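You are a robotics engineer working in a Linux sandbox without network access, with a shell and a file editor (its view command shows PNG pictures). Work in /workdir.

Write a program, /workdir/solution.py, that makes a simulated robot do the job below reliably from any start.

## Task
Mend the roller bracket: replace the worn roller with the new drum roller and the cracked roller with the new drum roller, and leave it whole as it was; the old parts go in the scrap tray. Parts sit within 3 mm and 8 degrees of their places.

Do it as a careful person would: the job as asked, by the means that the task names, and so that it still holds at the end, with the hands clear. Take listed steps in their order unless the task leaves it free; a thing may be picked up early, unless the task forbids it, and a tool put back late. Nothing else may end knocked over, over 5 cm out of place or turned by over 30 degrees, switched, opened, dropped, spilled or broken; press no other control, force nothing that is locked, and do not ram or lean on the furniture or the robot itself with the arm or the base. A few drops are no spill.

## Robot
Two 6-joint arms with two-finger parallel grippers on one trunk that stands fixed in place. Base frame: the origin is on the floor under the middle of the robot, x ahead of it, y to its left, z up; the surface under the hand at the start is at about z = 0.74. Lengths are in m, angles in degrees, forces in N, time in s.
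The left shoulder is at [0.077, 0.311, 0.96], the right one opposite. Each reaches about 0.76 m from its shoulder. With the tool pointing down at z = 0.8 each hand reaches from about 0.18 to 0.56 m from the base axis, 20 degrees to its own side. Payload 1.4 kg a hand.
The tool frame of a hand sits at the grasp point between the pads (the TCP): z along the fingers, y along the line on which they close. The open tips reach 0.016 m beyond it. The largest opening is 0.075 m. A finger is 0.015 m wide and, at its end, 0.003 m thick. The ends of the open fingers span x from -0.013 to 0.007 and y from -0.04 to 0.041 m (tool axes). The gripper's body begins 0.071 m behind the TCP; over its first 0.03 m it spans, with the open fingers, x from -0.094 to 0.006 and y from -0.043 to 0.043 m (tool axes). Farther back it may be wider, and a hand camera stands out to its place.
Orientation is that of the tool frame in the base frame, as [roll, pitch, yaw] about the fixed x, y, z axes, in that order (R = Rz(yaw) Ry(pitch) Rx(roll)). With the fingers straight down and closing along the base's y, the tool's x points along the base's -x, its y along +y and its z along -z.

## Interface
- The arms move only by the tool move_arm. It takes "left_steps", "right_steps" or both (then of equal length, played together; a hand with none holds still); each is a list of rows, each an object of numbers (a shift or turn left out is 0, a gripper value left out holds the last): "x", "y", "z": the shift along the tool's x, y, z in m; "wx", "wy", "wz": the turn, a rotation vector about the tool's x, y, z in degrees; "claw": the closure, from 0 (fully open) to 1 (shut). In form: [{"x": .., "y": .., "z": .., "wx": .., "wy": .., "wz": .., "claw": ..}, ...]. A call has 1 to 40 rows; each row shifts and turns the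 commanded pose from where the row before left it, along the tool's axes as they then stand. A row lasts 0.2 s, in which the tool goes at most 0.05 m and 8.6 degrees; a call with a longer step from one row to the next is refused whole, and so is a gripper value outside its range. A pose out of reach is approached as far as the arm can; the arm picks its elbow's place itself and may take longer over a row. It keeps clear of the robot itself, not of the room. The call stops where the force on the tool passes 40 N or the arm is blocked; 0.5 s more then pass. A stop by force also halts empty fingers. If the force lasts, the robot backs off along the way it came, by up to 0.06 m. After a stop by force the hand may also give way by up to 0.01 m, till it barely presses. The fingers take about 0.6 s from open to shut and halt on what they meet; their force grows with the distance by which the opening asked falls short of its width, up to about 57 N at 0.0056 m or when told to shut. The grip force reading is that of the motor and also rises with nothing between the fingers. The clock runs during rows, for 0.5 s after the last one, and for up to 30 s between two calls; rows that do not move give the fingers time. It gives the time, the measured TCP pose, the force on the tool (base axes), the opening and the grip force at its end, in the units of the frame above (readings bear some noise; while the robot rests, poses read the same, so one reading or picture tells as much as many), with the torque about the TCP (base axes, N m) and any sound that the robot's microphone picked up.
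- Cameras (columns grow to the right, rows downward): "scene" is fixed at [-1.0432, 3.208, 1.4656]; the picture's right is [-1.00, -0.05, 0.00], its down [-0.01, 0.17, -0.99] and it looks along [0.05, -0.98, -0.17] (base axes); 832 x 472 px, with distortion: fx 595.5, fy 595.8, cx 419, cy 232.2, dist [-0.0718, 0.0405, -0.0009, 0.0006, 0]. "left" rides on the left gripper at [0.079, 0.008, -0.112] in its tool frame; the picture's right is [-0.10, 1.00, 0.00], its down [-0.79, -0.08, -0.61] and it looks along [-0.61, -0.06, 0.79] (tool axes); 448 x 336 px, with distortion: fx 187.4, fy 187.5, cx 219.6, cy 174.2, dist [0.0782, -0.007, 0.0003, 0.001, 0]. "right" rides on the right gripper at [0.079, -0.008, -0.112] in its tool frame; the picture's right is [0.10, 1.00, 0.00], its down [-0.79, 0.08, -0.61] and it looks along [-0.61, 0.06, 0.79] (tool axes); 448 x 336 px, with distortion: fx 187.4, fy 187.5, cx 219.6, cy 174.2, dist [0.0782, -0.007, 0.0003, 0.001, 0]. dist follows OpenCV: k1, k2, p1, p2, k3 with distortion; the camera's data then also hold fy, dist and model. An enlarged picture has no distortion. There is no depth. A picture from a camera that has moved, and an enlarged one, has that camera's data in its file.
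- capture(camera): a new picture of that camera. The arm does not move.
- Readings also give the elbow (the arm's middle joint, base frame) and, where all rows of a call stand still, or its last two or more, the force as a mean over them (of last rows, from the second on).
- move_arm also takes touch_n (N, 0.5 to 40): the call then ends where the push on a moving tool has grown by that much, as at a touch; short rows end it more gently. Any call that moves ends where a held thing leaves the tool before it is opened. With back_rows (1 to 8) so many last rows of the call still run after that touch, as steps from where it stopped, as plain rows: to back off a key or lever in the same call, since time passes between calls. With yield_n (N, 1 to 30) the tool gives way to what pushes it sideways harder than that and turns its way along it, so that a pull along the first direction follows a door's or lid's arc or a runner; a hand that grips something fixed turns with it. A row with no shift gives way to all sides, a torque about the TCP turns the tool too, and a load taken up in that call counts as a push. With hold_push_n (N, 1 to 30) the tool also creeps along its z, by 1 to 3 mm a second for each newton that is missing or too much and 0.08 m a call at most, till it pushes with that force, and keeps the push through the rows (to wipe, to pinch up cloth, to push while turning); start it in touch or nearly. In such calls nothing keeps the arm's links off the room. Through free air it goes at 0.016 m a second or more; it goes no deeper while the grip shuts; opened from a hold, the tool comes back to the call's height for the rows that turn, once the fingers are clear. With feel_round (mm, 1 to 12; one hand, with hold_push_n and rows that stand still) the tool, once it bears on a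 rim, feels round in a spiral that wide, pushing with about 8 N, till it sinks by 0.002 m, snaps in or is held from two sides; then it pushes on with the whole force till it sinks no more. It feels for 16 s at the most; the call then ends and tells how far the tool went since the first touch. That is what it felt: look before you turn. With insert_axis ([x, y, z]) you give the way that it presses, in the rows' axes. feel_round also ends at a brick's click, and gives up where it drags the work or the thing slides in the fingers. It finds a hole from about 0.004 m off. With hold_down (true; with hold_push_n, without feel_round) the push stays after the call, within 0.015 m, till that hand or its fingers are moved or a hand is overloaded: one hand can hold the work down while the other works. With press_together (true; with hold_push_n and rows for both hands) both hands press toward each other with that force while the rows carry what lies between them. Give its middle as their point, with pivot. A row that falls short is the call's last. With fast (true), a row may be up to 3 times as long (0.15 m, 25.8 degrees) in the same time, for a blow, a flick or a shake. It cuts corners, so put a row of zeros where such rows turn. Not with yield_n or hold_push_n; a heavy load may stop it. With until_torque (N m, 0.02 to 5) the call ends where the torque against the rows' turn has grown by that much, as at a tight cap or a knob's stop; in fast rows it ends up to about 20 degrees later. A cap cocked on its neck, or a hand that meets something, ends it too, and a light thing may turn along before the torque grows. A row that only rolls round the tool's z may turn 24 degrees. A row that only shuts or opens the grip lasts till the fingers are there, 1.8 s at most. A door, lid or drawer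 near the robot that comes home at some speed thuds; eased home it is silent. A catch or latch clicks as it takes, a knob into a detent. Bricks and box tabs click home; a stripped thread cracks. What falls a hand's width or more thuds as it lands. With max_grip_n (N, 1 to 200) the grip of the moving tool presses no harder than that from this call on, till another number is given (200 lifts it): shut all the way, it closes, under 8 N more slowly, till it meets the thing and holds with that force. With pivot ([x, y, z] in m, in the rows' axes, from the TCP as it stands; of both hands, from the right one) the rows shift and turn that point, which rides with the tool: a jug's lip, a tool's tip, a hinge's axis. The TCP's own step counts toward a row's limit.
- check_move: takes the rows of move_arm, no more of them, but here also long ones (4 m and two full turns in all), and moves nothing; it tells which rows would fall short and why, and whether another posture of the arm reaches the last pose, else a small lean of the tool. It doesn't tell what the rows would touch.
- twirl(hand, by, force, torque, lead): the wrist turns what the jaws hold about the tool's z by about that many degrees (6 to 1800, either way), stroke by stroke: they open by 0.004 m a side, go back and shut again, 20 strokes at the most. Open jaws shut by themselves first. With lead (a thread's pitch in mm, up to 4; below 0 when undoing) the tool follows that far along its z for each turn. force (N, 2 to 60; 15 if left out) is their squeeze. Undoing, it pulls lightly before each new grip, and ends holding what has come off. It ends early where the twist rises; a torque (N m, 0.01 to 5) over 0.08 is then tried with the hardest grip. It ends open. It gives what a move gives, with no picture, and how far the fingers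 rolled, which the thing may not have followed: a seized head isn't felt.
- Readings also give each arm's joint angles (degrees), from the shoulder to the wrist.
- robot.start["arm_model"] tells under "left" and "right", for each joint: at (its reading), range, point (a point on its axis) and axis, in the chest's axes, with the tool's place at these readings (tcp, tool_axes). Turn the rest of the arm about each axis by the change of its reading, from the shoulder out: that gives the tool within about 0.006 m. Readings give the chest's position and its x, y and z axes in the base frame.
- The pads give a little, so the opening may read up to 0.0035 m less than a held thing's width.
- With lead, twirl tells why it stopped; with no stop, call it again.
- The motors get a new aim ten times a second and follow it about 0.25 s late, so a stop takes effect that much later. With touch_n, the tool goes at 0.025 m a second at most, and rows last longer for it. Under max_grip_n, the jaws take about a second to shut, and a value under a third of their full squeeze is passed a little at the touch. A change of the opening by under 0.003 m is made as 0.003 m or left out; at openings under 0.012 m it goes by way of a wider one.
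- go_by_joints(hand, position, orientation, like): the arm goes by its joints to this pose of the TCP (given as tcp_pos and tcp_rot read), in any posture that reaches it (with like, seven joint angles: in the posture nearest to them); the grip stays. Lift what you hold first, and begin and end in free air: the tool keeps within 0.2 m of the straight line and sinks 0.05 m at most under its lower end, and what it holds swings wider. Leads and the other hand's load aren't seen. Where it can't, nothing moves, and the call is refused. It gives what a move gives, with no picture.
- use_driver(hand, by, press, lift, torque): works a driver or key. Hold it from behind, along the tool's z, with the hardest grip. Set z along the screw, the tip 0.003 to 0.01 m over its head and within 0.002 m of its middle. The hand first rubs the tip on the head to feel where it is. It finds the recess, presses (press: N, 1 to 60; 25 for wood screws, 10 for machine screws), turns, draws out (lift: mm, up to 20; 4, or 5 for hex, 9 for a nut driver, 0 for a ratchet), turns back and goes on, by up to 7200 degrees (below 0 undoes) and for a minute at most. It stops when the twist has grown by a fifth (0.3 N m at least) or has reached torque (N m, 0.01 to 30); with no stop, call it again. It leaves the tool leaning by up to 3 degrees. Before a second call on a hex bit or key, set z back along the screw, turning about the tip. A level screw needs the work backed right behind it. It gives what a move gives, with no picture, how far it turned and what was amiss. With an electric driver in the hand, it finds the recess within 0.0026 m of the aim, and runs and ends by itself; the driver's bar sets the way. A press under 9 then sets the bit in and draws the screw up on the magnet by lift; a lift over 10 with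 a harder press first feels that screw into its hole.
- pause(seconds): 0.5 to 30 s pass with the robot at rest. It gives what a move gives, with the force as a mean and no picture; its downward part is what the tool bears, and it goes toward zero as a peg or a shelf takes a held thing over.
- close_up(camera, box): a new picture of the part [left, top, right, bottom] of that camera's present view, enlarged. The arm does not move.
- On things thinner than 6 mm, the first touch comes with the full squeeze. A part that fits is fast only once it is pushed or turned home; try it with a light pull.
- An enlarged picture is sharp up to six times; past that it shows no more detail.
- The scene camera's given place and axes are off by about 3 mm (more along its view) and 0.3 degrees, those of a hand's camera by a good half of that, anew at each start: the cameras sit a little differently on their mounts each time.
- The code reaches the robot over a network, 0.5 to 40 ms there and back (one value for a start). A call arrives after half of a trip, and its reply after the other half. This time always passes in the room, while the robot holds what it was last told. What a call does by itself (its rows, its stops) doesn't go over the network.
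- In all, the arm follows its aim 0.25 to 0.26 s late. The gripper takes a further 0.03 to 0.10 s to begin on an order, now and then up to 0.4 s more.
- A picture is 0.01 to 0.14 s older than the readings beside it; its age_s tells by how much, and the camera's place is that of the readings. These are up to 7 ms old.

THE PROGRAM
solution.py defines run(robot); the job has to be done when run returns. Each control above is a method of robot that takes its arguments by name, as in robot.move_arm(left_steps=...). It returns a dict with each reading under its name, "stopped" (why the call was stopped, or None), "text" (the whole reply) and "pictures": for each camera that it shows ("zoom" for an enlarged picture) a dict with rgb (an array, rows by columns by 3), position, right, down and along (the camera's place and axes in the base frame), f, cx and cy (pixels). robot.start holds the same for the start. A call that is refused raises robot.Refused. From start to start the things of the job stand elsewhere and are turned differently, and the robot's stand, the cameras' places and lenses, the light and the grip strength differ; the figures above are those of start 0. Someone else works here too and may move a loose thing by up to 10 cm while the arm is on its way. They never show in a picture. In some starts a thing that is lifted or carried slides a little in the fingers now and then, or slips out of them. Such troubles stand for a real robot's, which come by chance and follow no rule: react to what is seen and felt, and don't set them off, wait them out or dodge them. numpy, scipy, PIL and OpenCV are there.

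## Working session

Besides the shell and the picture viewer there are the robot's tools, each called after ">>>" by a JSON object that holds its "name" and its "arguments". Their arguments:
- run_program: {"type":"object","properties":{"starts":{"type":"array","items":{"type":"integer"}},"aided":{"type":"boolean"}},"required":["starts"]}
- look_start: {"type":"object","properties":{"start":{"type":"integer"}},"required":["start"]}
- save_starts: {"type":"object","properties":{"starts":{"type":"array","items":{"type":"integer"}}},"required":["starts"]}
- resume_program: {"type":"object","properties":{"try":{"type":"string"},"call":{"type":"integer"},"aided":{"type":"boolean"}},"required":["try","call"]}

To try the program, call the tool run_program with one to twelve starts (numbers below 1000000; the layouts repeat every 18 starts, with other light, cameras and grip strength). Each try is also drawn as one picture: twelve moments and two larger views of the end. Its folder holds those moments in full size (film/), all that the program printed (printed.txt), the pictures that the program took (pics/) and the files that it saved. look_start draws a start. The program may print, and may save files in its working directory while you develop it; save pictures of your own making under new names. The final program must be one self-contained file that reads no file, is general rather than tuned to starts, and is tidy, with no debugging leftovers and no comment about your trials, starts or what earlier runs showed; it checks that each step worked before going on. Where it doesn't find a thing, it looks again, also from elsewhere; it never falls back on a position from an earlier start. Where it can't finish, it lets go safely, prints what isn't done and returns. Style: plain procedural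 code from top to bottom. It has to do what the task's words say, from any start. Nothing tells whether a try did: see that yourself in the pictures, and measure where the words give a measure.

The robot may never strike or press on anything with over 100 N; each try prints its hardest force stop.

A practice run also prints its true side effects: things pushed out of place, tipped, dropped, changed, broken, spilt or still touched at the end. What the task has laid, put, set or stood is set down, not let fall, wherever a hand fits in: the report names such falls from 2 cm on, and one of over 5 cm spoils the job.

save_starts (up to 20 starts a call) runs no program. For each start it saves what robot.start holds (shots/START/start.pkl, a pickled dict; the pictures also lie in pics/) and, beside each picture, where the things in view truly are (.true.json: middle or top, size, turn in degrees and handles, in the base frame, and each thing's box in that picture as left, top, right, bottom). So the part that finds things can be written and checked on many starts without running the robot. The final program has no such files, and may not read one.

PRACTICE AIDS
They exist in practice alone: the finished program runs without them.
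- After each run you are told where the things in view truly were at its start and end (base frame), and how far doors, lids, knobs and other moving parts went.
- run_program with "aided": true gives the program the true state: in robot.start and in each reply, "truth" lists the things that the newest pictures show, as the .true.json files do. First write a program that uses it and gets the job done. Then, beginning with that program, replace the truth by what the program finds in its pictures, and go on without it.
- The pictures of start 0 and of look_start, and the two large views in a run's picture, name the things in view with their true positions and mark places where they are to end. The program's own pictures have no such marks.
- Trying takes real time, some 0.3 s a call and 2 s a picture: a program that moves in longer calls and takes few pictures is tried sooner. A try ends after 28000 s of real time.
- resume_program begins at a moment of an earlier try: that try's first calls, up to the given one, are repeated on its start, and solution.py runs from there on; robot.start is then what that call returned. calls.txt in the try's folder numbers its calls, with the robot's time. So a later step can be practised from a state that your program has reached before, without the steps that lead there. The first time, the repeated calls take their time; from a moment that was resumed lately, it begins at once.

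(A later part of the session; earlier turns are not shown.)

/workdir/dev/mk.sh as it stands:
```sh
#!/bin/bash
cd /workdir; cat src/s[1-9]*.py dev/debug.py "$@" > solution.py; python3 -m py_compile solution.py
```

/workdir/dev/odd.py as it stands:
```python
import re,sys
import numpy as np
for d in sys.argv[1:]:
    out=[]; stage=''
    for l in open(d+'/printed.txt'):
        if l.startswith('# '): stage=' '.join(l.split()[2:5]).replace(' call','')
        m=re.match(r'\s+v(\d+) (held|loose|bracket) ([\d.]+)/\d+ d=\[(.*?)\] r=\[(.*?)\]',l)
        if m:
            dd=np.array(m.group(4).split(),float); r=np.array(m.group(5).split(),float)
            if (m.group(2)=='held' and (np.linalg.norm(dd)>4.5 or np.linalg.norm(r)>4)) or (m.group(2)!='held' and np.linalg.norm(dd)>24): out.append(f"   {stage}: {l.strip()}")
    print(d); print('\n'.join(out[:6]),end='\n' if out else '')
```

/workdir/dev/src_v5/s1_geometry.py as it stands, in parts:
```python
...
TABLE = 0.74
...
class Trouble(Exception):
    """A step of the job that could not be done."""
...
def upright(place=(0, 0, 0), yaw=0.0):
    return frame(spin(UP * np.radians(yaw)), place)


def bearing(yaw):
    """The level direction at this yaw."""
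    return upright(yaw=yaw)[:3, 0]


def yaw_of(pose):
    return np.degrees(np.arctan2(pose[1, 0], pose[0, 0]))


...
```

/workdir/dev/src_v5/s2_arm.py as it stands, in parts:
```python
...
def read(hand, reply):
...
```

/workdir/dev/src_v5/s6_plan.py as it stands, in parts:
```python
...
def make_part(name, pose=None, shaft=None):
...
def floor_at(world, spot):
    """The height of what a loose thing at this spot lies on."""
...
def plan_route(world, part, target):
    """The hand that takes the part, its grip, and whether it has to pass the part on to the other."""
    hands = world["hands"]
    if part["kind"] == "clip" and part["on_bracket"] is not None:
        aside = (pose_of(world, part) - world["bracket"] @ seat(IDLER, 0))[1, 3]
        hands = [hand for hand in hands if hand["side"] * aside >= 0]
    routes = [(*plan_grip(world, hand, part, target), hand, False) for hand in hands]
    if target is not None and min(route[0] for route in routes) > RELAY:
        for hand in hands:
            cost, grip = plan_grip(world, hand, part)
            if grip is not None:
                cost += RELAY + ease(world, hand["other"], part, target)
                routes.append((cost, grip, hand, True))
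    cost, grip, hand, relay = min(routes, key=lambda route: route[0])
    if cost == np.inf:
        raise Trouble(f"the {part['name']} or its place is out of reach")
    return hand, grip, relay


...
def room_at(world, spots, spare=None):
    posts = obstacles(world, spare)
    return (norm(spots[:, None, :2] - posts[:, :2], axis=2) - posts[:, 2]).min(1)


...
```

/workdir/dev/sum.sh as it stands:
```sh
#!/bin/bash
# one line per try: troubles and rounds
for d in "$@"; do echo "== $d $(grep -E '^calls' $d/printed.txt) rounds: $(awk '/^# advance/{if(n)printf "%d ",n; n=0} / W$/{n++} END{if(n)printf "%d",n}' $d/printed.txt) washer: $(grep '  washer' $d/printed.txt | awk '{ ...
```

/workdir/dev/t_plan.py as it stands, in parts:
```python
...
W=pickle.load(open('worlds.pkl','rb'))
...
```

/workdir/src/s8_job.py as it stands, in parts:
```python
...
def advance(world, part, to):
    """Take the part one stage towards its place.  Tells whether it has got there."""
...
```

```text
start 79: the program ran to its end; ended at 794 s after 521 calls; force stops 0; side effects: none; picture: runs/034_start79/film.png
truly, at the start (base frame, m): roller bracket middle [0.511, 0.029, 0.777], turned -92.0 degrees; drum roller middle [0.448, 0.305, 0.761], turned -90.0 degrees; idler pulley middle [0.495, 0.03, 0.778], turned -92.0 degrees; brass spacer middle [0.495, 0.03, 0.798], turned -92.0 degrees; drum roller middle [0.542, 0.305, 0.761], turned -90.0 degrees; brass spacer middle [0.521, -0.096, 0.798], turned -92.0 degrees; roller clip middle [0.499, 0.029, 0.807], turned -92.0 degrees; roller clip middle [0.524, -0.097, 0.807], turned -92.0 degrees; worn roller middle [0.53, 0.153, 0.778], turned -92.0 degrees; cracked roller middle [0.521, -0.096, 0.778], turned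 -92.0 degrees; spares tray middle [0.495, 0.305, 0.746], turned -90.0 degrees; blue thread cone middle [0.295, -0.171, 0.627], turned -90.0 degrees; scrap tray middle [0.498, -0.263, 0.755], turned -92.0 degrees; cone holder middle [0.295, -0.259, 0.594], turned -90.0 degrees
truly, at the end (base frame, m): roller bracket middle [0.511, 0.029, 0.777], turned -92.0 degrees; drum roller middle [0.53, 0.153, 0.778], turned -113.0 degrees; brass spacer middle [0.53, 0.153, 0.798], turned -92.0 degrees; idler pulley middle [0.495, 0.03, 0.778], turned -90.0 degrees; brass spacer middle [0.495, 0.03, 0.798], turned -89.0 degrees; drum roller middle [0.521, -0.096, 0.778], turned -172.0 degrees; brass spacer middle [0.521, -0.097, 0.798], turned -90.0 degrees; roller clip middle [0.533, 0.153, 0.807], turned -93.0 degrees; roller clip middle [0.499, 0.029, 0.807], turned -92.0 degrees; roller clip middle [0.524, -0.097, 0.807], turned -91.0 degrees; worn roller middle [0.54, -0.262, 0.761], turned -175.0 degrees; cracked roller middle [0.451, -0.261, 0.761], turned -110.0 degrees; scrap top [0.498, -0.263, 0.744], turned -92.0 degrees; scrap tray middle [0.498, -0.263, 0.755], turned -92.0 degrees; spares tray middle [0.495, 0.305, 0.746], turned -90.0 degrees; blue thread cone middle [0.295, -0.171, 0.627], turned -90.0 degrees
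                                                                                                                                                                                                                                                                                                                                                                                                                                                                                                                                                                                                                                                                                                                                                                                                                                                                                                                                                                                                                                                                                                                                                                                                                                                                                                                                                                                                                                                                                                                                                                                                                                                                                                                                                                                                                                                                                                                                                                                                                                                                                                                                                                                                                                                                                                                                                                                                                                                                                                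                                                                               
calls 521 real 3025

start 80: the program ran to its end; ended at 667 s after 454 calls; force stops 0; side effects: none; picture: runs/034_start80/film.png
truly, at the start (base frame, m): roller bracket middle [0.419, -0.04, 0.777], turned -92.0 degrees; drum roller middle [0.445, 0.241, 0.761], turned -85.0 degrees; brass spacer middle [0.438, 0.085, 0.798], turned -92.0 degrees; idler pulley middle [0.404, -0.039, 0.778], turned -92.0 degrees; brass spacer middle [0.404, -0.039, 0.798], turned -92.0 degrees; drum roller middle [0.539, 0.249, 0.761], turned -85.0 degrees; brass spacer middle [0.429, -0.165, 0.798], turned -92.0 degrees; roller clip middle [0.442, 0.085, 0.807], turned -92.0 degrees; roller clip middle [0.407, -0.039, 0.807], turned -92.0 degrees; roller clip middle [0.432, -0.165, 0.807], turned -92.0 degrees; worn roller middle [0.438, 0.085, 0.778], turned -92.0 degrees; cracked roller middle [0.429, -0.165, 0.778], turned -92.0 degrees; scrap top [0.495, -0.3, 0.744], turned -90.0 degrees; scrap tray middle [0.495, -0.3, 0.755], turned -90.0 degrees; spares tray middle [0.492, 0.245, 0.746], turned -85.0 degrees; roller bracket leaflet middle [0.725, -0.058, 0.873], turned -93.0 degrees
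truly, at the end (base frame, m): roller bracket middle [0.419, -0.04, 0.777], turned -92.0 degrees; drum roller middle [0.439, 0.084, 0.778], turned -107.0 degrees; brass spacer middle [0.438, 0.085, 0.798], turned -93.0 degrees; idler pulley middle [0.404, -0.039, 0.778], turned -92.0 degrees; brass spacer middle [0.403, -0.039, 0.798], turned -92.0 degrees; drum roller middle [0.428, -0.165, 0.778], turned -147.0 degrees; brass spacer middle [0.428, -0.165, 0.798], turned -91.0 degrees; roller clip middle [0.442, 0.084, 0.807], turned -93.0 degrees; roller clip middle [0.407, -0.039, 0.807], turned -92.0 degrees; roller clip middle [0.432, -0.165, 0.807], turned -91.0 degrees; worn roller middle [0.531, -0.302, 0.761], turned -130.0 degrees; cracked roller middle [0.452, -0.3, 0.761], turned -110.0 degrees; scrap top [0.495, -0.3, 0.744], turned -90.0 degrees; scrap tray middle [0.495, -0.3, 0.755], turned -90.0 degrees; spares tray middle [0.492, 0.245, 0.746], turned -85.0 degrees; roller bracket leaflet middle [0.725, -0.058, 0.873], turned -93.0 degrees
                                                                                                                                                                                                                                                                                                                                                                                                                                                                                                                                                                                                                                                                                                                                                                                                                                                                                                                                                                                                                                                                                                                                                                                                                                                                                                                                                                          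                                                                                                                                                                                                                                                                                                                                                                                                                                                                                                                                                                                                                                                                                                                                                                                                                                                                                                                                                                                                                                                                                                                                                                                                     
calls 454 real 2517

start 81: the program ran to its end; ended at 669 s after 451 calls; force stops 0; side effects: none; picture: runs/034_start81/film.png
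truly, at the start (base frame, m): roller bracket middle [0.415, 0.105, 0.777], turned -85.0 degrees; drum roller middle [0.498, 0.355, 0.761], turned -90.0 degrees; brass spacer middle [0.419, 0.231, 0.798], turned -85.0 degrees; idler pulley middle [0.4, 0.104, 0.778], turned -85.0 degrees; brass spacer middle [0.4, 0.104, 0.798], turned -85.0 degrees; drum roller middle [0.592, 0.355, 0.761], turned -90.0 degrees; brass spacer middle [0.44, -0.018, 0.798], turned -85.0 degrees; roller clip middle [0.422, 0.232, 0.807], turned -85.0 degrees; roller clip middle [0.403, 0.104, 0.807], turned -85.0 degrees; roller clip middle [0.444, -0.018, 0.807], turned -85.0 degrees; worn roller middle [0.419, 0.231, 0.778], turned -85.0 degrees; cracked roller middle [0.44, -0.018, 0.778], turned -85.0 degrees; scrap top [0.545, -0.188, 0.744], turned -79.0 degrees; scrap tray middle [0.545, -0.188, 0.755], turned -79.0 degrees; spares tray middle [0.545, 0.355, 0.746], turned -90.0 degrees
truly, at the end (base frame, m): roller bracket middle [0.415, 0.105, 0.777], turned -85.0 degrees; drum roller middle [0.419, 0.231, 0.778], turned -125.0 degrees; brass spacer middle [0.419, 0.231, 0.798], turned -88.0 degrees; idler pulley middle [0.4, 0.104, 0.778], turned -86.0 degrees; brass spacer middle [0.4, 0.104, 0.798], turned -86.0 degrees; thrust washer middle [0.44, -0.018, 0.759], turned -85.0 degrees; drum roller middle [0.44, -0.018, 0.778], turned -135.0 degrees; brass spacer middle [0.44, -0.018, 0.798], turned -84.0 degrees; roller clip middle [0.422, 0.231, 0.807], turned -85.0 degrees; roller clip middle [0.403, 0.104, 0.807], turned -85.0 degrees; roller clip middle [0.444, -0.018, 0.807], turned -84.0 degrees; worn roller middle [0.57, -0.181, 0.761], turned -170.0 degrees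; cracked roller middle [0.493, -0.201, 0.761], turned -110.0 degrees; scrap top [0.545, -0.188, 0.744], turned -79.0 degrees; scrap tray middle [0.545, -0.188, 0.755], turned -79.0 degrees; spares tray middle [0.545, 0.355, 0.746], turned -90.0 degrees
                                                                                                                                                                                                                                                                                                                                                                                                                                                                                                                                                                                                                                                                                                                                                                                                                                                                                                                                                                                                                                                                                                                                                                                                                                                                                                                                                                                                                                                                                                                                                                                                                                                                                                                                                                                                                                                                                                                                                                                                                                                                                                                                                                                                                                  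                                                                                                                                                                                                                                                                                                                                             
calls 451 real 2539

start 82: the program ran to its end; ended at 721 s after 469 calls; force stops 0; side effects: none; picture: runs/034_start82/film.png
truly, at the start (base frame, m): roller bracket middle [0.462, 0.199, 0.777], turned -100.0 degrees; drum roller middle [0.448, 0.455, 0.761], turned -90.0 degrees; brass spacer middle [0.498, 0.32, 0.798], turned -100.0 degrees; idler pulley middle [0.447, 0.202, 0.778], turned -100.0 degrees; brass spacer middle [0.447, 0.202, 0.798], turned -100.0 degrees; drum roller middle [0.542, 0.455, 0.761], turned -90.0 degrees; brass spacer middle [0.455, 0.073, 0.798], turned -100.0 degrees; roller clip middle [0.502, 0.319, 0.807], turned -100.0 degrees; roller clip middle [0.45, 0.201, 0.807], turned -100.0 degrees; roller clip middle [0.458, 0.073, 0.807], turned -100.0 degrees; worn roller middle [0.498, 0.32, 0.778], turned -100.0 degrees; cracked roller middle [0.455, 0.073, 0.778], turned -100.0 degrees; scrap top [0.497, -0.129, 0.744], turned -98.0 degrees; scrap tray middle [0.497, -0.129, 0.755], turned -98.0 degrees; spares tray middle [0.495, 0.455, 0.746], turned -90.0 degrees; teal towel middle [0.493, -0.363, 0.76], its own corners [[0.414, -0.38, 0.743], [0.519, -0.287, 0.744], [0.629, -0.386, 0.743], [0.43, -0.462, 0.745]], 31% lying open
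truly, at the end (base frame, m): roller bracket middle [0.46, 0.199, 0.777], turned -101.0 degrees; drum roller middle [0.497, 0.319, 0.778], turned -101.0 degrees; brass spacer middle [0.497, 0.319, 0.798], turned -102.0 degrees; idler pulley middle [0.445, 0.201, 0.778], turned -101.0 degrees; brass spacer middle [0.445, 0.201, 0.798], turned -101.0 degrees; drum roller middle [0.451, 0.073, 0.778], turned -140.0 degrees; brass spacer middle [0.451, 0.073, 0.798], turned -103.0 degrees; roller clip middle [0.501, 0.318, 0.807], turned -100.0 degrees; roller clip middle [0.448, 0.201, 0.807], turned -101.0 degrees; roller clip middle [0.454, 0.072, 0.807], turned -101.0 degrees; worn roller middle [0.531, -0.129, 0.761], turned -162.0 degrees; cracked roller middle [0.446, -0.123, 0.761], turned -113.0 degrees; scrap top [0.498, -0.129, 0.744], turned -98.0 degrees; scrap tray middle [0.498, -0.129, 0.755], turned -98.0 degrees; spares tray middle [0.495, 0.455, 0.746], turned -90.0 degrees; teal towel middle [0.493, -0.363, 0.76], its own corners [[0.414, -0.38, 0.743], [0.519, -0.287, 0.744], [0.629, -0.386, 0.743], [0.43, -0.462, 0.745]], 31% lying open
                                                                                                                                                                                                                                                                                                                                                                                                                                                                                                                                                                                                                                                                                                                                                                                                                                                                                                                                                                                                                                                                                                                                                                                                                                                                      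                                                                                                                                                                                                                                                                                                                                                                                                                                                                                                                                                                                                                                                                                                                                                                                                                                                                                                                                                                                                                                                                                                                                                                                                                                                                                                         
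calls 469 real 2682

start 83: the program ran to its end; ended at 691 s after 456 calls; force stops 0; side effects: none; picture: runs/034_start83/film.png
truly, at the start (base frame, m): roller bracket middle [0.356, 0.092, 0.777], turned -99.0 degrees; drum roller middle [0.447, 0.357, 0.761], turned -92.0 degrees; brass spacer middle [0.389, 0.213, 0.798], turned -99.0 degrees; idler pulley middle [0.341, 0.094, 0.778], turned -99.0 degrees; brass spacer middle [0.341, 0.094, 0.798], turned -99.0 degrees; drum roller middle [0.54, 0.353, 0.761], turned -92.0 degrees; brass spacer middle [0.352, -0.034, 0.798], turned -99.0 degrees; roller clip middle [0.393, 0.213, 0.807], turned -99.0 degrees; roller clip middle [0.344, 0.094, 0.807], turned -99.0 degrees; roller clip middle [0.355, -0.034, 0.807], turned -99.0 degrees; worn roller middle [0.389, 0.213, 0.778], turned -99.0 degrees; cracked roller middle [0.352, -0.034, 0.778], turned -99.0 degrees; scrap top [0.492, -0.222, 0.744], turned -83.0 degrees; scrap tray middle [0.492, -0.222, 0.755], turned -83.0 degrees; spares tray middle [0.493, 0.355, 0.746], turned -92.0 degrees; cone tray middle [0.385, -0.165, 0.581], turned -90.0 degrees
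truly, at the end (base frame, m): roller bracket middle [0.355, 0.092, 0.777], turned -98.0 degrees; drum roller middle [0.388, 0.214, 0.778], turned -120.0 degrees; brass spacer middle [0.387, 0.214, 0.798], turned -97.0 degrees; idler pulley middle [0.34, 0.095, 0.778], turned -97.0 degrees; brass spacer middle [0.34, 0.095, 0.798], turned -97.0 degrees; drum roller middle [0.352, -0.034, 0.778], turned -128.0 degrees; brass spacer middle [0.352, -0.034, 0.798], turned -109.0 degrees; roller clip middle [0.391, 0.213, 0.807], turned -99.0 degrees; roller clip middle [0.343, 0.094, 0.807], turned -98.0 degrees; roller clip middle [0.355, -0.034, 0.807], turned -97.0 degrees; worn roller middle [0.53, -0.223, 0.761], turned -170.0 degrees; cracked roller middle [0.439, -0.235, 0.761], turned -119.0 degrees; scrap top [0.492, -0.222, 0.744], turned -83.0 degrees; scrap tray middle [0.492, -0.222, 0.755], turned -83.0 degrees; spares tray middle [0.493, 0.355, 0.746], turned -92.0 degrees; cone tray middle [0.385, -0.165, 0.581], turned -90.0 degrees
                                                                                                                                                                                                                                                                                                                                                                                                                                                                                                                                                                                                                                                                                                                                                                                                                                                                                                                                                                                                                                                                                                                                                                                                                                                                                                                                                                                      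                                                                                                                                                                                                                                                                                                                                                                                                                                                                                                                                                                                                                                                                                                                                                                                                                                                                                                                                                                                                                                                                                                                                                                                         
calls 456 real 2544
```

```bash
cd /workdir; N=6 dev/sum.sh runs/034_*; python3 dev/odd.py runs/034_*; grep -h -E "Not sure|!!" runs/034_*/printed.txt | sed 's/[0-9]\+/N/g' | sort | uniq -c | sort -rn | cut -c1-200 | head; for d in runs/034_*; do grep search_bracket $d/printed.txt | tail -1 | cut -c1-40; done
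```

```text
== runs/034_start72 calls 483 real 2720 rounds: 1 3 1 1 1 1 washer: F T F T  relay: 1
Trying again: the worn roller is not where it was.
# recover worn roller False call 114 real 809 cpu 42
== runs/034_start73 calls 466 real 2655 rounds: 3 1 2 1 1 1 washer: F T T  relay: 1
== runs/034_start74 calls 483 real 3162 rounds: 1 1 6 2 1 2 washer: F T F F F T  relay: 0
== runs/034_start75 calls 449 real 2747 rounds: 1 1 1 6 1 1 washer: F T F T  relay: 0
== runs/034_start76 calls 519 real 2876 rounds: 1 1 1 1 3 2 washer: F T F T  relay: 3
== runs/034_start77 calls 467 real 2828 rounds: 1 1 4 3 1 2 washer: F T F T  relay: 1
== runs/034_start78 calls 484 real 2890 rounds: 2 1 1 2 1 2 washer: F F T F T  relay: 1
== runs/034_start79 calls 521 real 3025 rounds: 4 2 2 2 1 1 washer: F T F T  relay: 2
Trying again: the worn roller is not where it was.
# recover worn roller False call 118 real 897 cpu 43
== runs/034_start80 calls 454 real 2517 rounds: 2 1 1 1 1 2 washer: F T F T  relay: 1
== runs/034_start81 calls 451 real 2539 rounds: 1 1 2 2 1 1 washer: F T F T  relay: 1
== runs/034_start82 calls 469 real 2682 rounds: 1 1 1 1 2 1 washer: F T F F T  relay: 1
== runs/034_start83 calls 456 real 2544 rounds: 1 1 1 1 1 1 washer: F F T F T  relay: 1
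runs/034_start72
   worn roller tray: v114 loose 0.24/213 d=[-26.2  28.3  -2.5] r=[ 0.2  2.3 -0. ]
runs/034_start73
runs/034_start74
   new roller 1: v375 held 0.66/173 d=[-0.6  1.1 -8.9] r=[-0.3  0.   0. ]
runs/034_start75
   new roller 0: v113 loose 0.78/213 d=[ 29.  -23.2   2.2] r=[-0.1 -2.2 -0. ]
   new roller 0: v121 held 0.78/188 d=[-5.4 -1.3 -0.6] r=[ 1.4 -0.3  0. ]
runs/034_start76
   clip aside: v276 held 0.70/105 d=[-2.4 -1.9  3.4] r=[1.  0.9 2.6]
runs/034_start77
runs/034_start78
runs/034_start79
   worn roller tray: v118 loose 0.21/212 d=[ 16.9 -38.5   1.6] r=[-0.1  0.4 -0. ]
   worn roller tray: v152 held 0.74/178 d=[-0.  -0.2 -7.5] r=[-0.4  0.2  0. ]
runs/034_start80
runs/034_start81
runs/034_start82
runs/034_start83
     24     !! N ['heard: snap'] snap
     24     !! N ['heard: pop'] pop
    v483 search_bracket 0.57/1097 d=[ 5.
    v466 search_bracket 0.55/822 d=[ 3.8
    v483 search_bracket 0.52/1044 d=[ 1.
    v449 search_bracket 0.52/1073 d=[-0.
    v519 search_bracket 0.62/674 d=[-7.6
    v467 search_bracket 0.57/1171 d=[-1.
    v484 search_bracket 0.51/1085 d=[ 3.
    v521 search_bracket 0.55/815 d=[ 2.4
    v454 search_bracket 0.53/772 d=[ 4.1
    v451 search_bracket 0.55/895 d=[-1.1
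    v469 search_bracket 0.54/1102 d=[ 2.
    v456 search_bracket 0.63/1161 d=[  1
```

```bash
cd /workdir && ls; ls dev; ls runs | head -20; ls runs/001_start0 runs/001_start0/pics runs/002_start0 2>/dev/null | head -80 | tr '\n' ' '
```

```text
__pycache__
dev
pics
runs
shots
solution.py
src
start0
ba.py
ba1.pkl
base.py
ctl.py
debug.py
dr.py
e1.py
ed.py
fing.py
kin.py
layouts.pkl
lead.py
lib.py
mk.sh
mkworlds.py
mont.py
odd.py
pl.sh
pm.py
r14.py
sol_017.py
src_v1
src_v2
src_v3
src_v4
src_v5
sum.sh
t_blur.py
t_col.py
t_onshaft.py
t_plan.py
t_post.py
t_tray.py
t_tray2.py
t_wild.py
vis.py
worlds.pkl
x1.py
x10.py
x11.py
x12.py
x13.py
x2.py
x3.py
x4.py
x5.py
x6.py
x7.py
x8.py
x9.py
x_survey.py
xdrop.py
xr.py
002_start0
003_start0
004_start0
005_start0
005_start21
005_start47
006_start0
006_start21
006_start47
007_start0
008_start0
009_start0
010_start0
010_start21
011_start18
011_start19
011_start20
011_start22
011_start23
011_start24
runs/002_start0: a.pkl a.png az.pkl az.png b.pkl b.png bz.pkl bz.png c.pkl c.png calls.txt cz.pkl cz.png film.png printed.txt sheet.pkl sheet.png sheetz0.pkl sheetz0.png sheetz1.pkl sheetz1.png sheetz2.pkl sheetz2.png sheetz3.pkl sheetz3.png sheetz4.pkl sheetz4.png solution.py 
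```

View /workdir/runs/002_start0/sheetz0.png

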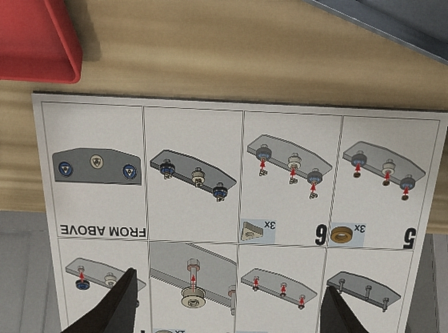

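```bash
cd /workdir && for s in 72 79; do grep -B14 -A22 "Trying" runs/034_start$s/printed.txt | cut -c1-130; echo; done
```

```text
    v103 held 0.60/181 d=[ 0.1 -0.4 -0.2] r=[-0.5  0.3  0. ]
  104 l glide [337.7  43.6 750.9] e=[ 0.6 -0.5 -1.1] r=0.2 F=[ 0.4 -0.2  3.2]
  105 l glide [337.7  43.6 743.8] e=[-1.1 -0.1  2.1] r=0.5 F=[-1.6  0.2  6.3]
  106 l glide [337.7  43.6 739.9] e=[-0.5  0.7  5.6] r=0.5 F=[-2.1  1.5  7.8]
  107 l jaws 0 -> 57.1 moved=[-0.5 -0.9  1.3] z=-2.1
  108 l jaws 75 -> 75.1 moved=[-0.4 -0.4  0.1] z=0.1
  109 l glide [336.2  43.1 803. ] e=[ 1.6 -0.5  0.5] r=0.1 F=[ 0.4  0.  -3.2]
    v110 loose 0.69/214 d=[-1.4 -1.1  0.9] r=[-1.5  1.5 -0. ]
# advance worn roller tray call 110 real 785 cpu 40
  route right  lean 20
  111 l glide [280. 470. 970.] e=[-3.3 -1.4  0.8] r=0.8 F=[-3.  -3.7 -4.4]
  112 r jaws 75 -> 74.8 moved=[0.5 0.4 0.1]
  113 r glide [336.3  37.1 809. ] e=[-1.2  0.1 -0.8] r=0.6 F=[-3.8 -5.6 -0.4]
    v114 loose 0.24/213 d=[-26.2  28.3  -2.5] r=[ 0.2  2.3 -0. ]
Trying again: the worn roller is not where it was.
# recover worn roller False call 114 real 809 cpu 42
  115 l jaws 95 -> 75.1 moved=[ 0.8 -0.7  0.5]
  117 r jaws 95 -> 74.8 moved=[0.5 0.2 0.4]
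  118 r glide [335.5  37.2 843.6] e=[ 0.4 -0.8 -0.8] r=0.1 F=[-0.4 -0.7 -3.4]
  120 r glide [ 280. -470.  970.] e=[-2.  -1.1  0. ] r=0.2 F=[-3.7  3.8 -4.1]
  121 l glide [339.5  40.9 940. ] e=[ 0.5  0.4 -0.1] r=0.4 F=[-4.8  4.8 -2.7]
    v122 search_bracket 0.53/816 d=[ 1.9 -1.3 -3.5] r=[ 0.4  1.6 -0.1]
    v123 bracket 0.36/314 d=[ 1.8 -0.3  0.4] r=[-0.2 -1.1  0. ]
    v124 search_part 0.03/214 d=[-1.9 -0.8 -1.2] r=[-0.1 -0.  -0. ]
    v125 search_part 0.65/157 d=[ -0.5  -1.4 -10.3] r=[-0.4 -0.1  0. ]
    v127 search_part 0.13/188 d=[-2.1  7.9  6. ] r=[-0.2 -0.2 -0. ]
    v128 search_part 0.18/176 d=[ -1.   -1.3 -12.2] r=[-0.5  0.3  0. ]
    v129 search_part 0.20/210 d=[ -2.1 -15.4  -2.8] r=[ 0.3 -0.2  0. ]
    v130 search_part 0.16/144 d=[-13.3  39.   -5.9] r=[-0.8 -0.2 -0. ]
    v131 search_part 0.25/41 d=[ 7.2 -6.5 -5.7] r=[-0.3  0.2  0. ]
    v132 search_part 0.12/175 d=[-43.8  27.4  -4.8] r=[ 0.3  0.3 -0. ]
# advance worn roller tray call 132 real 849 cpu 48
  route right  lean 20
  133 l glide [280. 470. 970.] e=[-1.4 -0.2  1.6] r=0.5 F=[-3.3 -4.4 -3.4]
  134 r jaws 75 -> 74.8 moved=[-0.1 -0.2  0.1]
  135 r glide [277.3  48.4 809. ] e=[-1.5  1.6 -0.8] r=0.1 F=[-3.4 -5.1  0.3]
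    v136 loose 0.76/214 d=[-5.2 19.9 -0. ] r=[ 0.5  0.3 -0. ]

    v107 held 0.73/173 d=[ 0.5 -0.6  0.2] r=[-0.3  0.2  0. ]
  108 l glide [335.1  84.1 750.5] e=[ 0.2 -0.4 -0.3] r=0.4 F=[0.8 0.8 2.9]
  109 l glide [335.1  84.1 744.2] e=[0.4 0.3 2.4] r=0.2 F=[-0.7  1.   7.2]
  110 l glide [335.1  84.1 740.6] e=[-0.  -0.1  5.7] r=0.2 F=[-1.   1.3 11.2]
  111 l jaws 0 -> 56.0 moved=[0.7 0.1 1.4] z=-0.8
  112 l jaws 75 -> 75.0 moved=[ 0.  -0.2  0.2] z=0.2
  113 l glide [335.8  83.9 802.7] e=[ 0.   1.4 -0.7] r=0.1 F=[-0.9  0.4 -4.1]
    v114 loose 0.73/213 d=[-0.9 -0.  -0.3] r=[-1.1  1.5 -0. ]
# advance worn roller tray call 114 real 879 cpu 41
  route right  lean 20
  115 l glide [280. 470. 970.] e=[-1.9  0.  -0.4] r=0.6 F=[-4.  -3.9 -3. ]
  116 r jaws 75 -> 74.8 moved=[0.4 0.  0.5]
  117 r glide [338.6  77.7 809. ] e=[-0.2  0.8  0.4] r=0.3 F=[-4.5 -5.5 -0.1]
    v118 loose 0.21/212 d=[ 16.9 -38.5   1.6] r=[-0.1  0.4 -0. ]
Trying again: the worn roller is not where it was.
# recover worn roller False call 118 real 897 cpu 43
  119 l jaws 95 -> 75.0 moved=[ 0.8 -0.4  0.4]
  121 r jaws 95 -> 74.8 moved=[ 1.2 -0.3  0.8]
  122 r glide [339.1  77.4 843.6] e=[ 0.1 -0.2 -0.8] r=0.1 F=[ 0.1 -1.3 -3.2]
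  124 r glide [ 280. -470.  970.] e=[-1.1 -0.6  0.6] r=0.6 F=[-3.1  3.9 -3.9]
  125 l glide [341.8  81.5 940. ] e=[-1.6  0.9 -0.7] r=0.3 F=[-5.   4.1 -2.2]
    v126 search_bracket 0.57/846 d=[ 1.8  1.3 -2.2] r=[1.  1.8 0. ]
    v127 bracket 0.38/317 d=[ 3.1 -0.1 -0.4] r=[ 0.2 -1.8  0.2]
    v127 onshaft 0.13 d=[-0.3  0.2 -0.7] r=[ 0.3  0.2 -0. ]
    v128 search_part 0.07/214 d=[-17.6  -6.7  -7.2] r=[ 0.   0.1 -0. ]
    v129 search_part 0.07/214 d=[-3.5 -0.5  2.9] r=[ 0.  -0.1  0. ]
    v131 search_part 0.76/213 d=[ 1.9 -3.  -6.4] r=[-0.8  0.2  0. ]
    v132 search_part 0.79/213 d=[ 1.3 -2.  -6. ] r=[-0.6  0.2  0. ]
    v133 search_part 0.13/213 d=[ 1.7 -1.2 -7.7] r=[ 0.2  0.1 -0. ]
    v134 search_part 0.27/89 d=[-2.4  2.4  0.9] r=[-0.4  0.5  0. ]
    v135 search_part 0.34/77 d=[ 89.3 -62.    0.5] r=[ 0.5 -0.3 -0. ]
    v136 search_part 0.14/215 d=[56.7 17.5  3.5] r=[-0.1 -0.4  0. ]
# advance worn roller tray call 136 real 940 cpu 50
  route right  lean 20
  137 l glide [280. 470. 970.] e=[-1.5 -0.3  0.8] r=0.2 F=[-3.7 -4.2 -4.1]
  138 r jaws 75 -> 74.8 moved=[0.5 0.6 0.2]
  139 r glide [357.4  21.2 809. ] e=[ 0.4  0.4 -1.2] r=0.4 F=[-5.  -6.3  1.1]
```

```bash
cd /workdir && cat dev/t_plan.py dev/pl.sh; cat src/s[1-9]*.py > dev/final_v1.py; grep -h -A12 "^# advance" runs/032_start63/printed.txt | grep -E "loose 0\.[0-3]" ; grep -B3 -A28 Trying runs/032_start63/printed.txt | grep -E "glide|Trying|#" | cut -c1-60
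```

```text
exec(open('/workdir/dev/lib.py').read())
import copy
W=pickle.load(open('worlds.pkl','rb'))
if 11 not in W:
    w=copy.deepcopy(W[12]); L=LAY[11]; g=lambda n:[x for x in L if x['name']==n]
    o=yaw_of(w['bracket'])-[x for x in LAY[12] if x['name']=='roller bracket'][0]['yaw']
    w['bracket']=upright((*g('roller bracket')[0]['centre'][:2],TABLE),g('roller bracket')[0]['yaw']+o); W[11]=w
def J(hand,pose):
    reach=pose[:2,3]-hand['points'][0,:2]
    return inverse(hand,as_read(hand,pose),np.array([-np.degrees(np.arctan2(reach[1],reach[0])),35,95,35,90,0]))[0]
def put(hand,pose):
    hand['pose']=as_read(hand,pose); hand['joints']=J(hand,pose)
    return f"{hand['joints'][2]:.0f}"
OUT=[]
def park(world,hand): put(hand,resting_pose(hand))
def lift(world,hand,part,grip):
    OUT.append(f"{hand['name'][0].upper()}{np.degrees(np.arccos(-grip[2,2])):.0f}:"+put(hand,pose_of(world,part)@grip)); part['grip']=part['first grip']=grip; take_up(hand,part)
def pull_off(world,hand,clip,grip):
    helper,pulley=hand['other'],make_part('idler pulley'); pulley['on_bracket']=seat(IDLER,SEATS['roller'])
    g=plan_steadying(world,helper,pulley,pose_of(world,clip)@grip); j=put(helper,pose_of(world,pulley)@g)
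    f=holding_push(helper,helper['joints'])
    v=forward(helper,helper['joints']+push_lead(helper,helper['joints'],-f*UP))[0]; b=hand_balls(v,0.05)
    OUT.append(f"(h{np.degrees(np.arccos(-g[2,2])):.0f}:{j} f{f:.0f} x{(b[:,0]-b[:,3]).min()*1000:.0f})")
    lift(world,hand,clip,grip)
def check_held(hand): pass
def set_down(world,hand,pose):
    part=hand['held']; OUT.append('>'+put(hand,pose@part['grip'])+(f"@{pose[0,3]*100:.0f},{pose[1,3]*100:.0f}" if part['kind']=='roller' else '')); part['pose']=pose; hand['held']=None
def scrap(world,hand):
    part=hand['held']; set_down(world,hand,spot_in_tray(world,hand)); part['scrapped']=True
def fit_on(world,hand,shaft):
    part=hand['held']; part['shaft']=shaft
    pose=best_setting(world,hand,part,part['grip'],world['bracket']@seat(SHAFTS[shaft],SEATS[part['kind']]))[1]
    OUT.append('>'+put(hand,pose@part['grip'])); part['on_bracket']=inv(world['bracket'])@pose; hand['held']=None
    if part['kind']=='clip':
        v=forward(hand,hand['joints']+push_lead(hand,hand['joints'],-34*UP))[0]; b=hand_balls(v,0.03); OUT.append(f"x{(b[:,0]-b[:,3]).min()*1000:.0f}")
for k in (map(int,sys.argv[1:]) if sys.argv[1:] else sorted(W)):
    world=W[k]
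    for p in world['parts']:
        for kk,v in make_part(p['name']).items(): p.setdefault(kk,v)
    if 'prepare' in globals(): prepare(world)
    for shaft in (0,1):
        OUT.clear(); t=time.process_time()
        _bring=bring
        try:
            clip,spacer,old=(p for p in world['parts'] if p['shaft']==shaft)
            new=min([p for p in world['parts'] if p['shaft'] is None],key=lambda p:p['pose'][0,3])
            for part,to in ((clip,"aside"),(spacer,"aside"),(old,"tray"),(new,shaft),(spacer,shaft),(clip,shaft)):
                OUT.append('|')
                for i in range(4):
                    if advance(world,part,to): break
                else: OUT.append('LOOP')
        except Trouble as e: OUT.append(str(e))
        print(k,shaft,' '.join(OUT),f'{time.process_time()-t:.0f}s',flush=True)
cd /workdir/dev; python3 t_plan.py 0 1 2 3 4 5 6 7 8 > /tmp/p1.txt &  python3 t_plan.py 9 10 11 12 13 14 15 16 17 > /tmp/p2.txt; wait; cat /tmp/p1.txt /tmp/p2.txt
    v401 loose 0.11/146 d=[25.8 29.9 -1.8] r=[ -0.    0.1 -12.4]
  400 r glide [357.  -76.8 784. ] e=[0.4 0.6 2.4] r=0.3 F=[ 
Trying again: the clip is not where it was.
# recover clip call 401 real 1624 cpu 84
  405 r glide [358.3 -75.8 843.6] e=[-0.1 -1.2  0.1] r=0.2 F
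  407 r glide [ 280. -470.  970.] e=[ 0.3 -3.3  2.7] r=0.3 F
  408 r glide [362.2 -77.3 940. ] e=[-1.9  1.2 -1.6] r=0.2 F
# advance clip 1 call 419 real 1660 cpu 95
  421 r glide [285.9 -24.8 784. ] e=[-1.5  1.8 -1.9] r=0.4 F
  423 r glide [285.8 -24.6 757. ] e=[ 1.3  1.4 -0.2] r=0.3 F
  430 r glide [286.1 -25.4 741.5] e=[1.5 1.2 0.4] r=0.2 F=[-
```

```bash
cd /workdir/dev && cat > t_move.py <<'E'
src=open('t_plan.py').read()
exec(src[:src.index('for k in (map')])
rng=np.random.default_rng(int(sys.argv[1]))
for k in map(int,sys.argv[1:]):
    world=W[k]
    for p in world['parts']:
        for kk,v in make_part(p['name']).items(): p.setdefault(kk,v)
    n=0; bad=[]
    for shaft in (0,1):
        clip,spacer,old=(p for p in world['parts'] if p['shaft']==shaft)
        new=min([p for p in world['parts'] if p['shaft'] is None],key=lambda p:p['pose'][0,3])
        for part,to in ((clip,"aside"),(spacer,"aside"),(old,"tray"),(new,shaft),(spacer,shaft),(clip,shaft)):
            for i in range(4):
                if part['on_bracket'] is None:
                    got=0
                    for t in range(60):
                        if got>=5: break
                        d=bearing(rng.uniform(0,360))*rng.uniform(0.04,0.1); spot=part['pose'][:3,3]+d
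                        room=room_at(world,spot[None],part['pose'][:3,3]*[1,1,0])[0]-part['radius']
                        if room<0.005 or floor_at(world,spot)!=TABLE: continue
                        got+=1; n+=1
                        w=copy.deepcopy(world); q=w['parts'][[p is part for p in world['parts']].index(True)]
                        q['pose']=upright(spot,yaw_of(part['pose'])+rng.uniform(-20,20))
                        try:
                            for j in range(4):
                                if advance(w,q,to): break
                            else: raise Trouble('loop')
                        except Trouble as e: bad.append(f"{part['name']} {part['pose'][:2,3]*100}->{spot[:2]*100} room {room*1000:.0f} stage {j} {str(e)[-20:]}")
                if advance(world,part,to): break
    print(k,n,len(bad),*bad,sep='\n   ' if bad else ' ',flush=True)
E
(python3 t_move.py 0 1 2 3 4 5 6 7 8 > /tmp/p1.txt 2>&1 &  python3 t_move.py 9 10 11 12 13 14 15 16 17 > /tmp/p2.txt 2>&1; wait; cat /tmp/p1.txt /tmp/p2.txt)
```

```text
Still running in the background as job /tmp/bash_jobs.1000/484d2ad49d44 (pid 4633).
```

```bash
cat /tmp/p1.txt /tmp/p2.txt | sed 's/lace is out of reach/OOR/' | cut -c1-110
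```

```text
0 35 0
1
   35
   1
   new roller [64.25 39.6 ]->[72.58 43.54] room 172 stage 0 OOR
2
   35
   2
   new roller [65.33 32.46]->[73.58 33.09] room 228 stage 0 OOR
   new roller [65.33 32.46]->[74.86 31.98] room 234 stage 0 OOR
3 30 0
4 40 0
5
   35
   1
   worn roller [30. 12.]->[21.44 16.71] room 120 stage 0 OOR
6 35 0
7 40 0
8 35 0
9 35 0
10 35 0
11 35 0
12 35 0
13 35 0
14 35 0
15 30 0
16 35 0
17 35 0
```

```bash
cd /workdir && cat > dev/xmove.py <<'E'
import random
MOVE=dict(n=0,rng=None)
def upset(world,hand,key,chance):
    if MOVE['rng'] is None: MOVE['rng']=random.Random(int(hand['robot'].start['pictures']['left']['rgb'].sum()))
    R=MOVE['rng']
    if MOVE['n']>=5 or R.random()>chance: return
    MOVE['n']+=1; old=world[key]
    for _ in range(50):
        d=bearing(R.uniform(0,360))*R.uniform(0.03,0.1)
        if 0.36<old[0,3]+d[0]<(0.52 if key=='bracket' else 0.62): break
    yaw=R.uniform(-12,12)
    world[key]=upright(old[:3,3]+d,yaw_of(old)+yaw)
    if key=='tray':
        for p in world['parts']:
            if p['scrapped']: p['pose']=world[key]@inv(old)@p['pose']
    print('MOVE',key,d*1000,round(yaw),sys._getframe(1).f_code.co_name)
_grasp,_fit_on,_scrap=grasp,fit_on,scrap
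def grasp(world,hand,part,grip):
    if part['on_bracket'] is not None and part['kind']!='clip': upset(world,hand,'bracket',0.3)
    return _grasp(world,hand,part,grip)
def fit_on(world,hand,shaft):
    upset(world,hand,'bracket',0.3); return _fit_on(world,hand,shaft)
def scrap(world,hand):
    upset(world,hand,'tray',0.6); return _scrap(world,hand)
E
dev/mk.sh dev/xmove.py && python3 -c "import solution"
```

```text
(no output)
```

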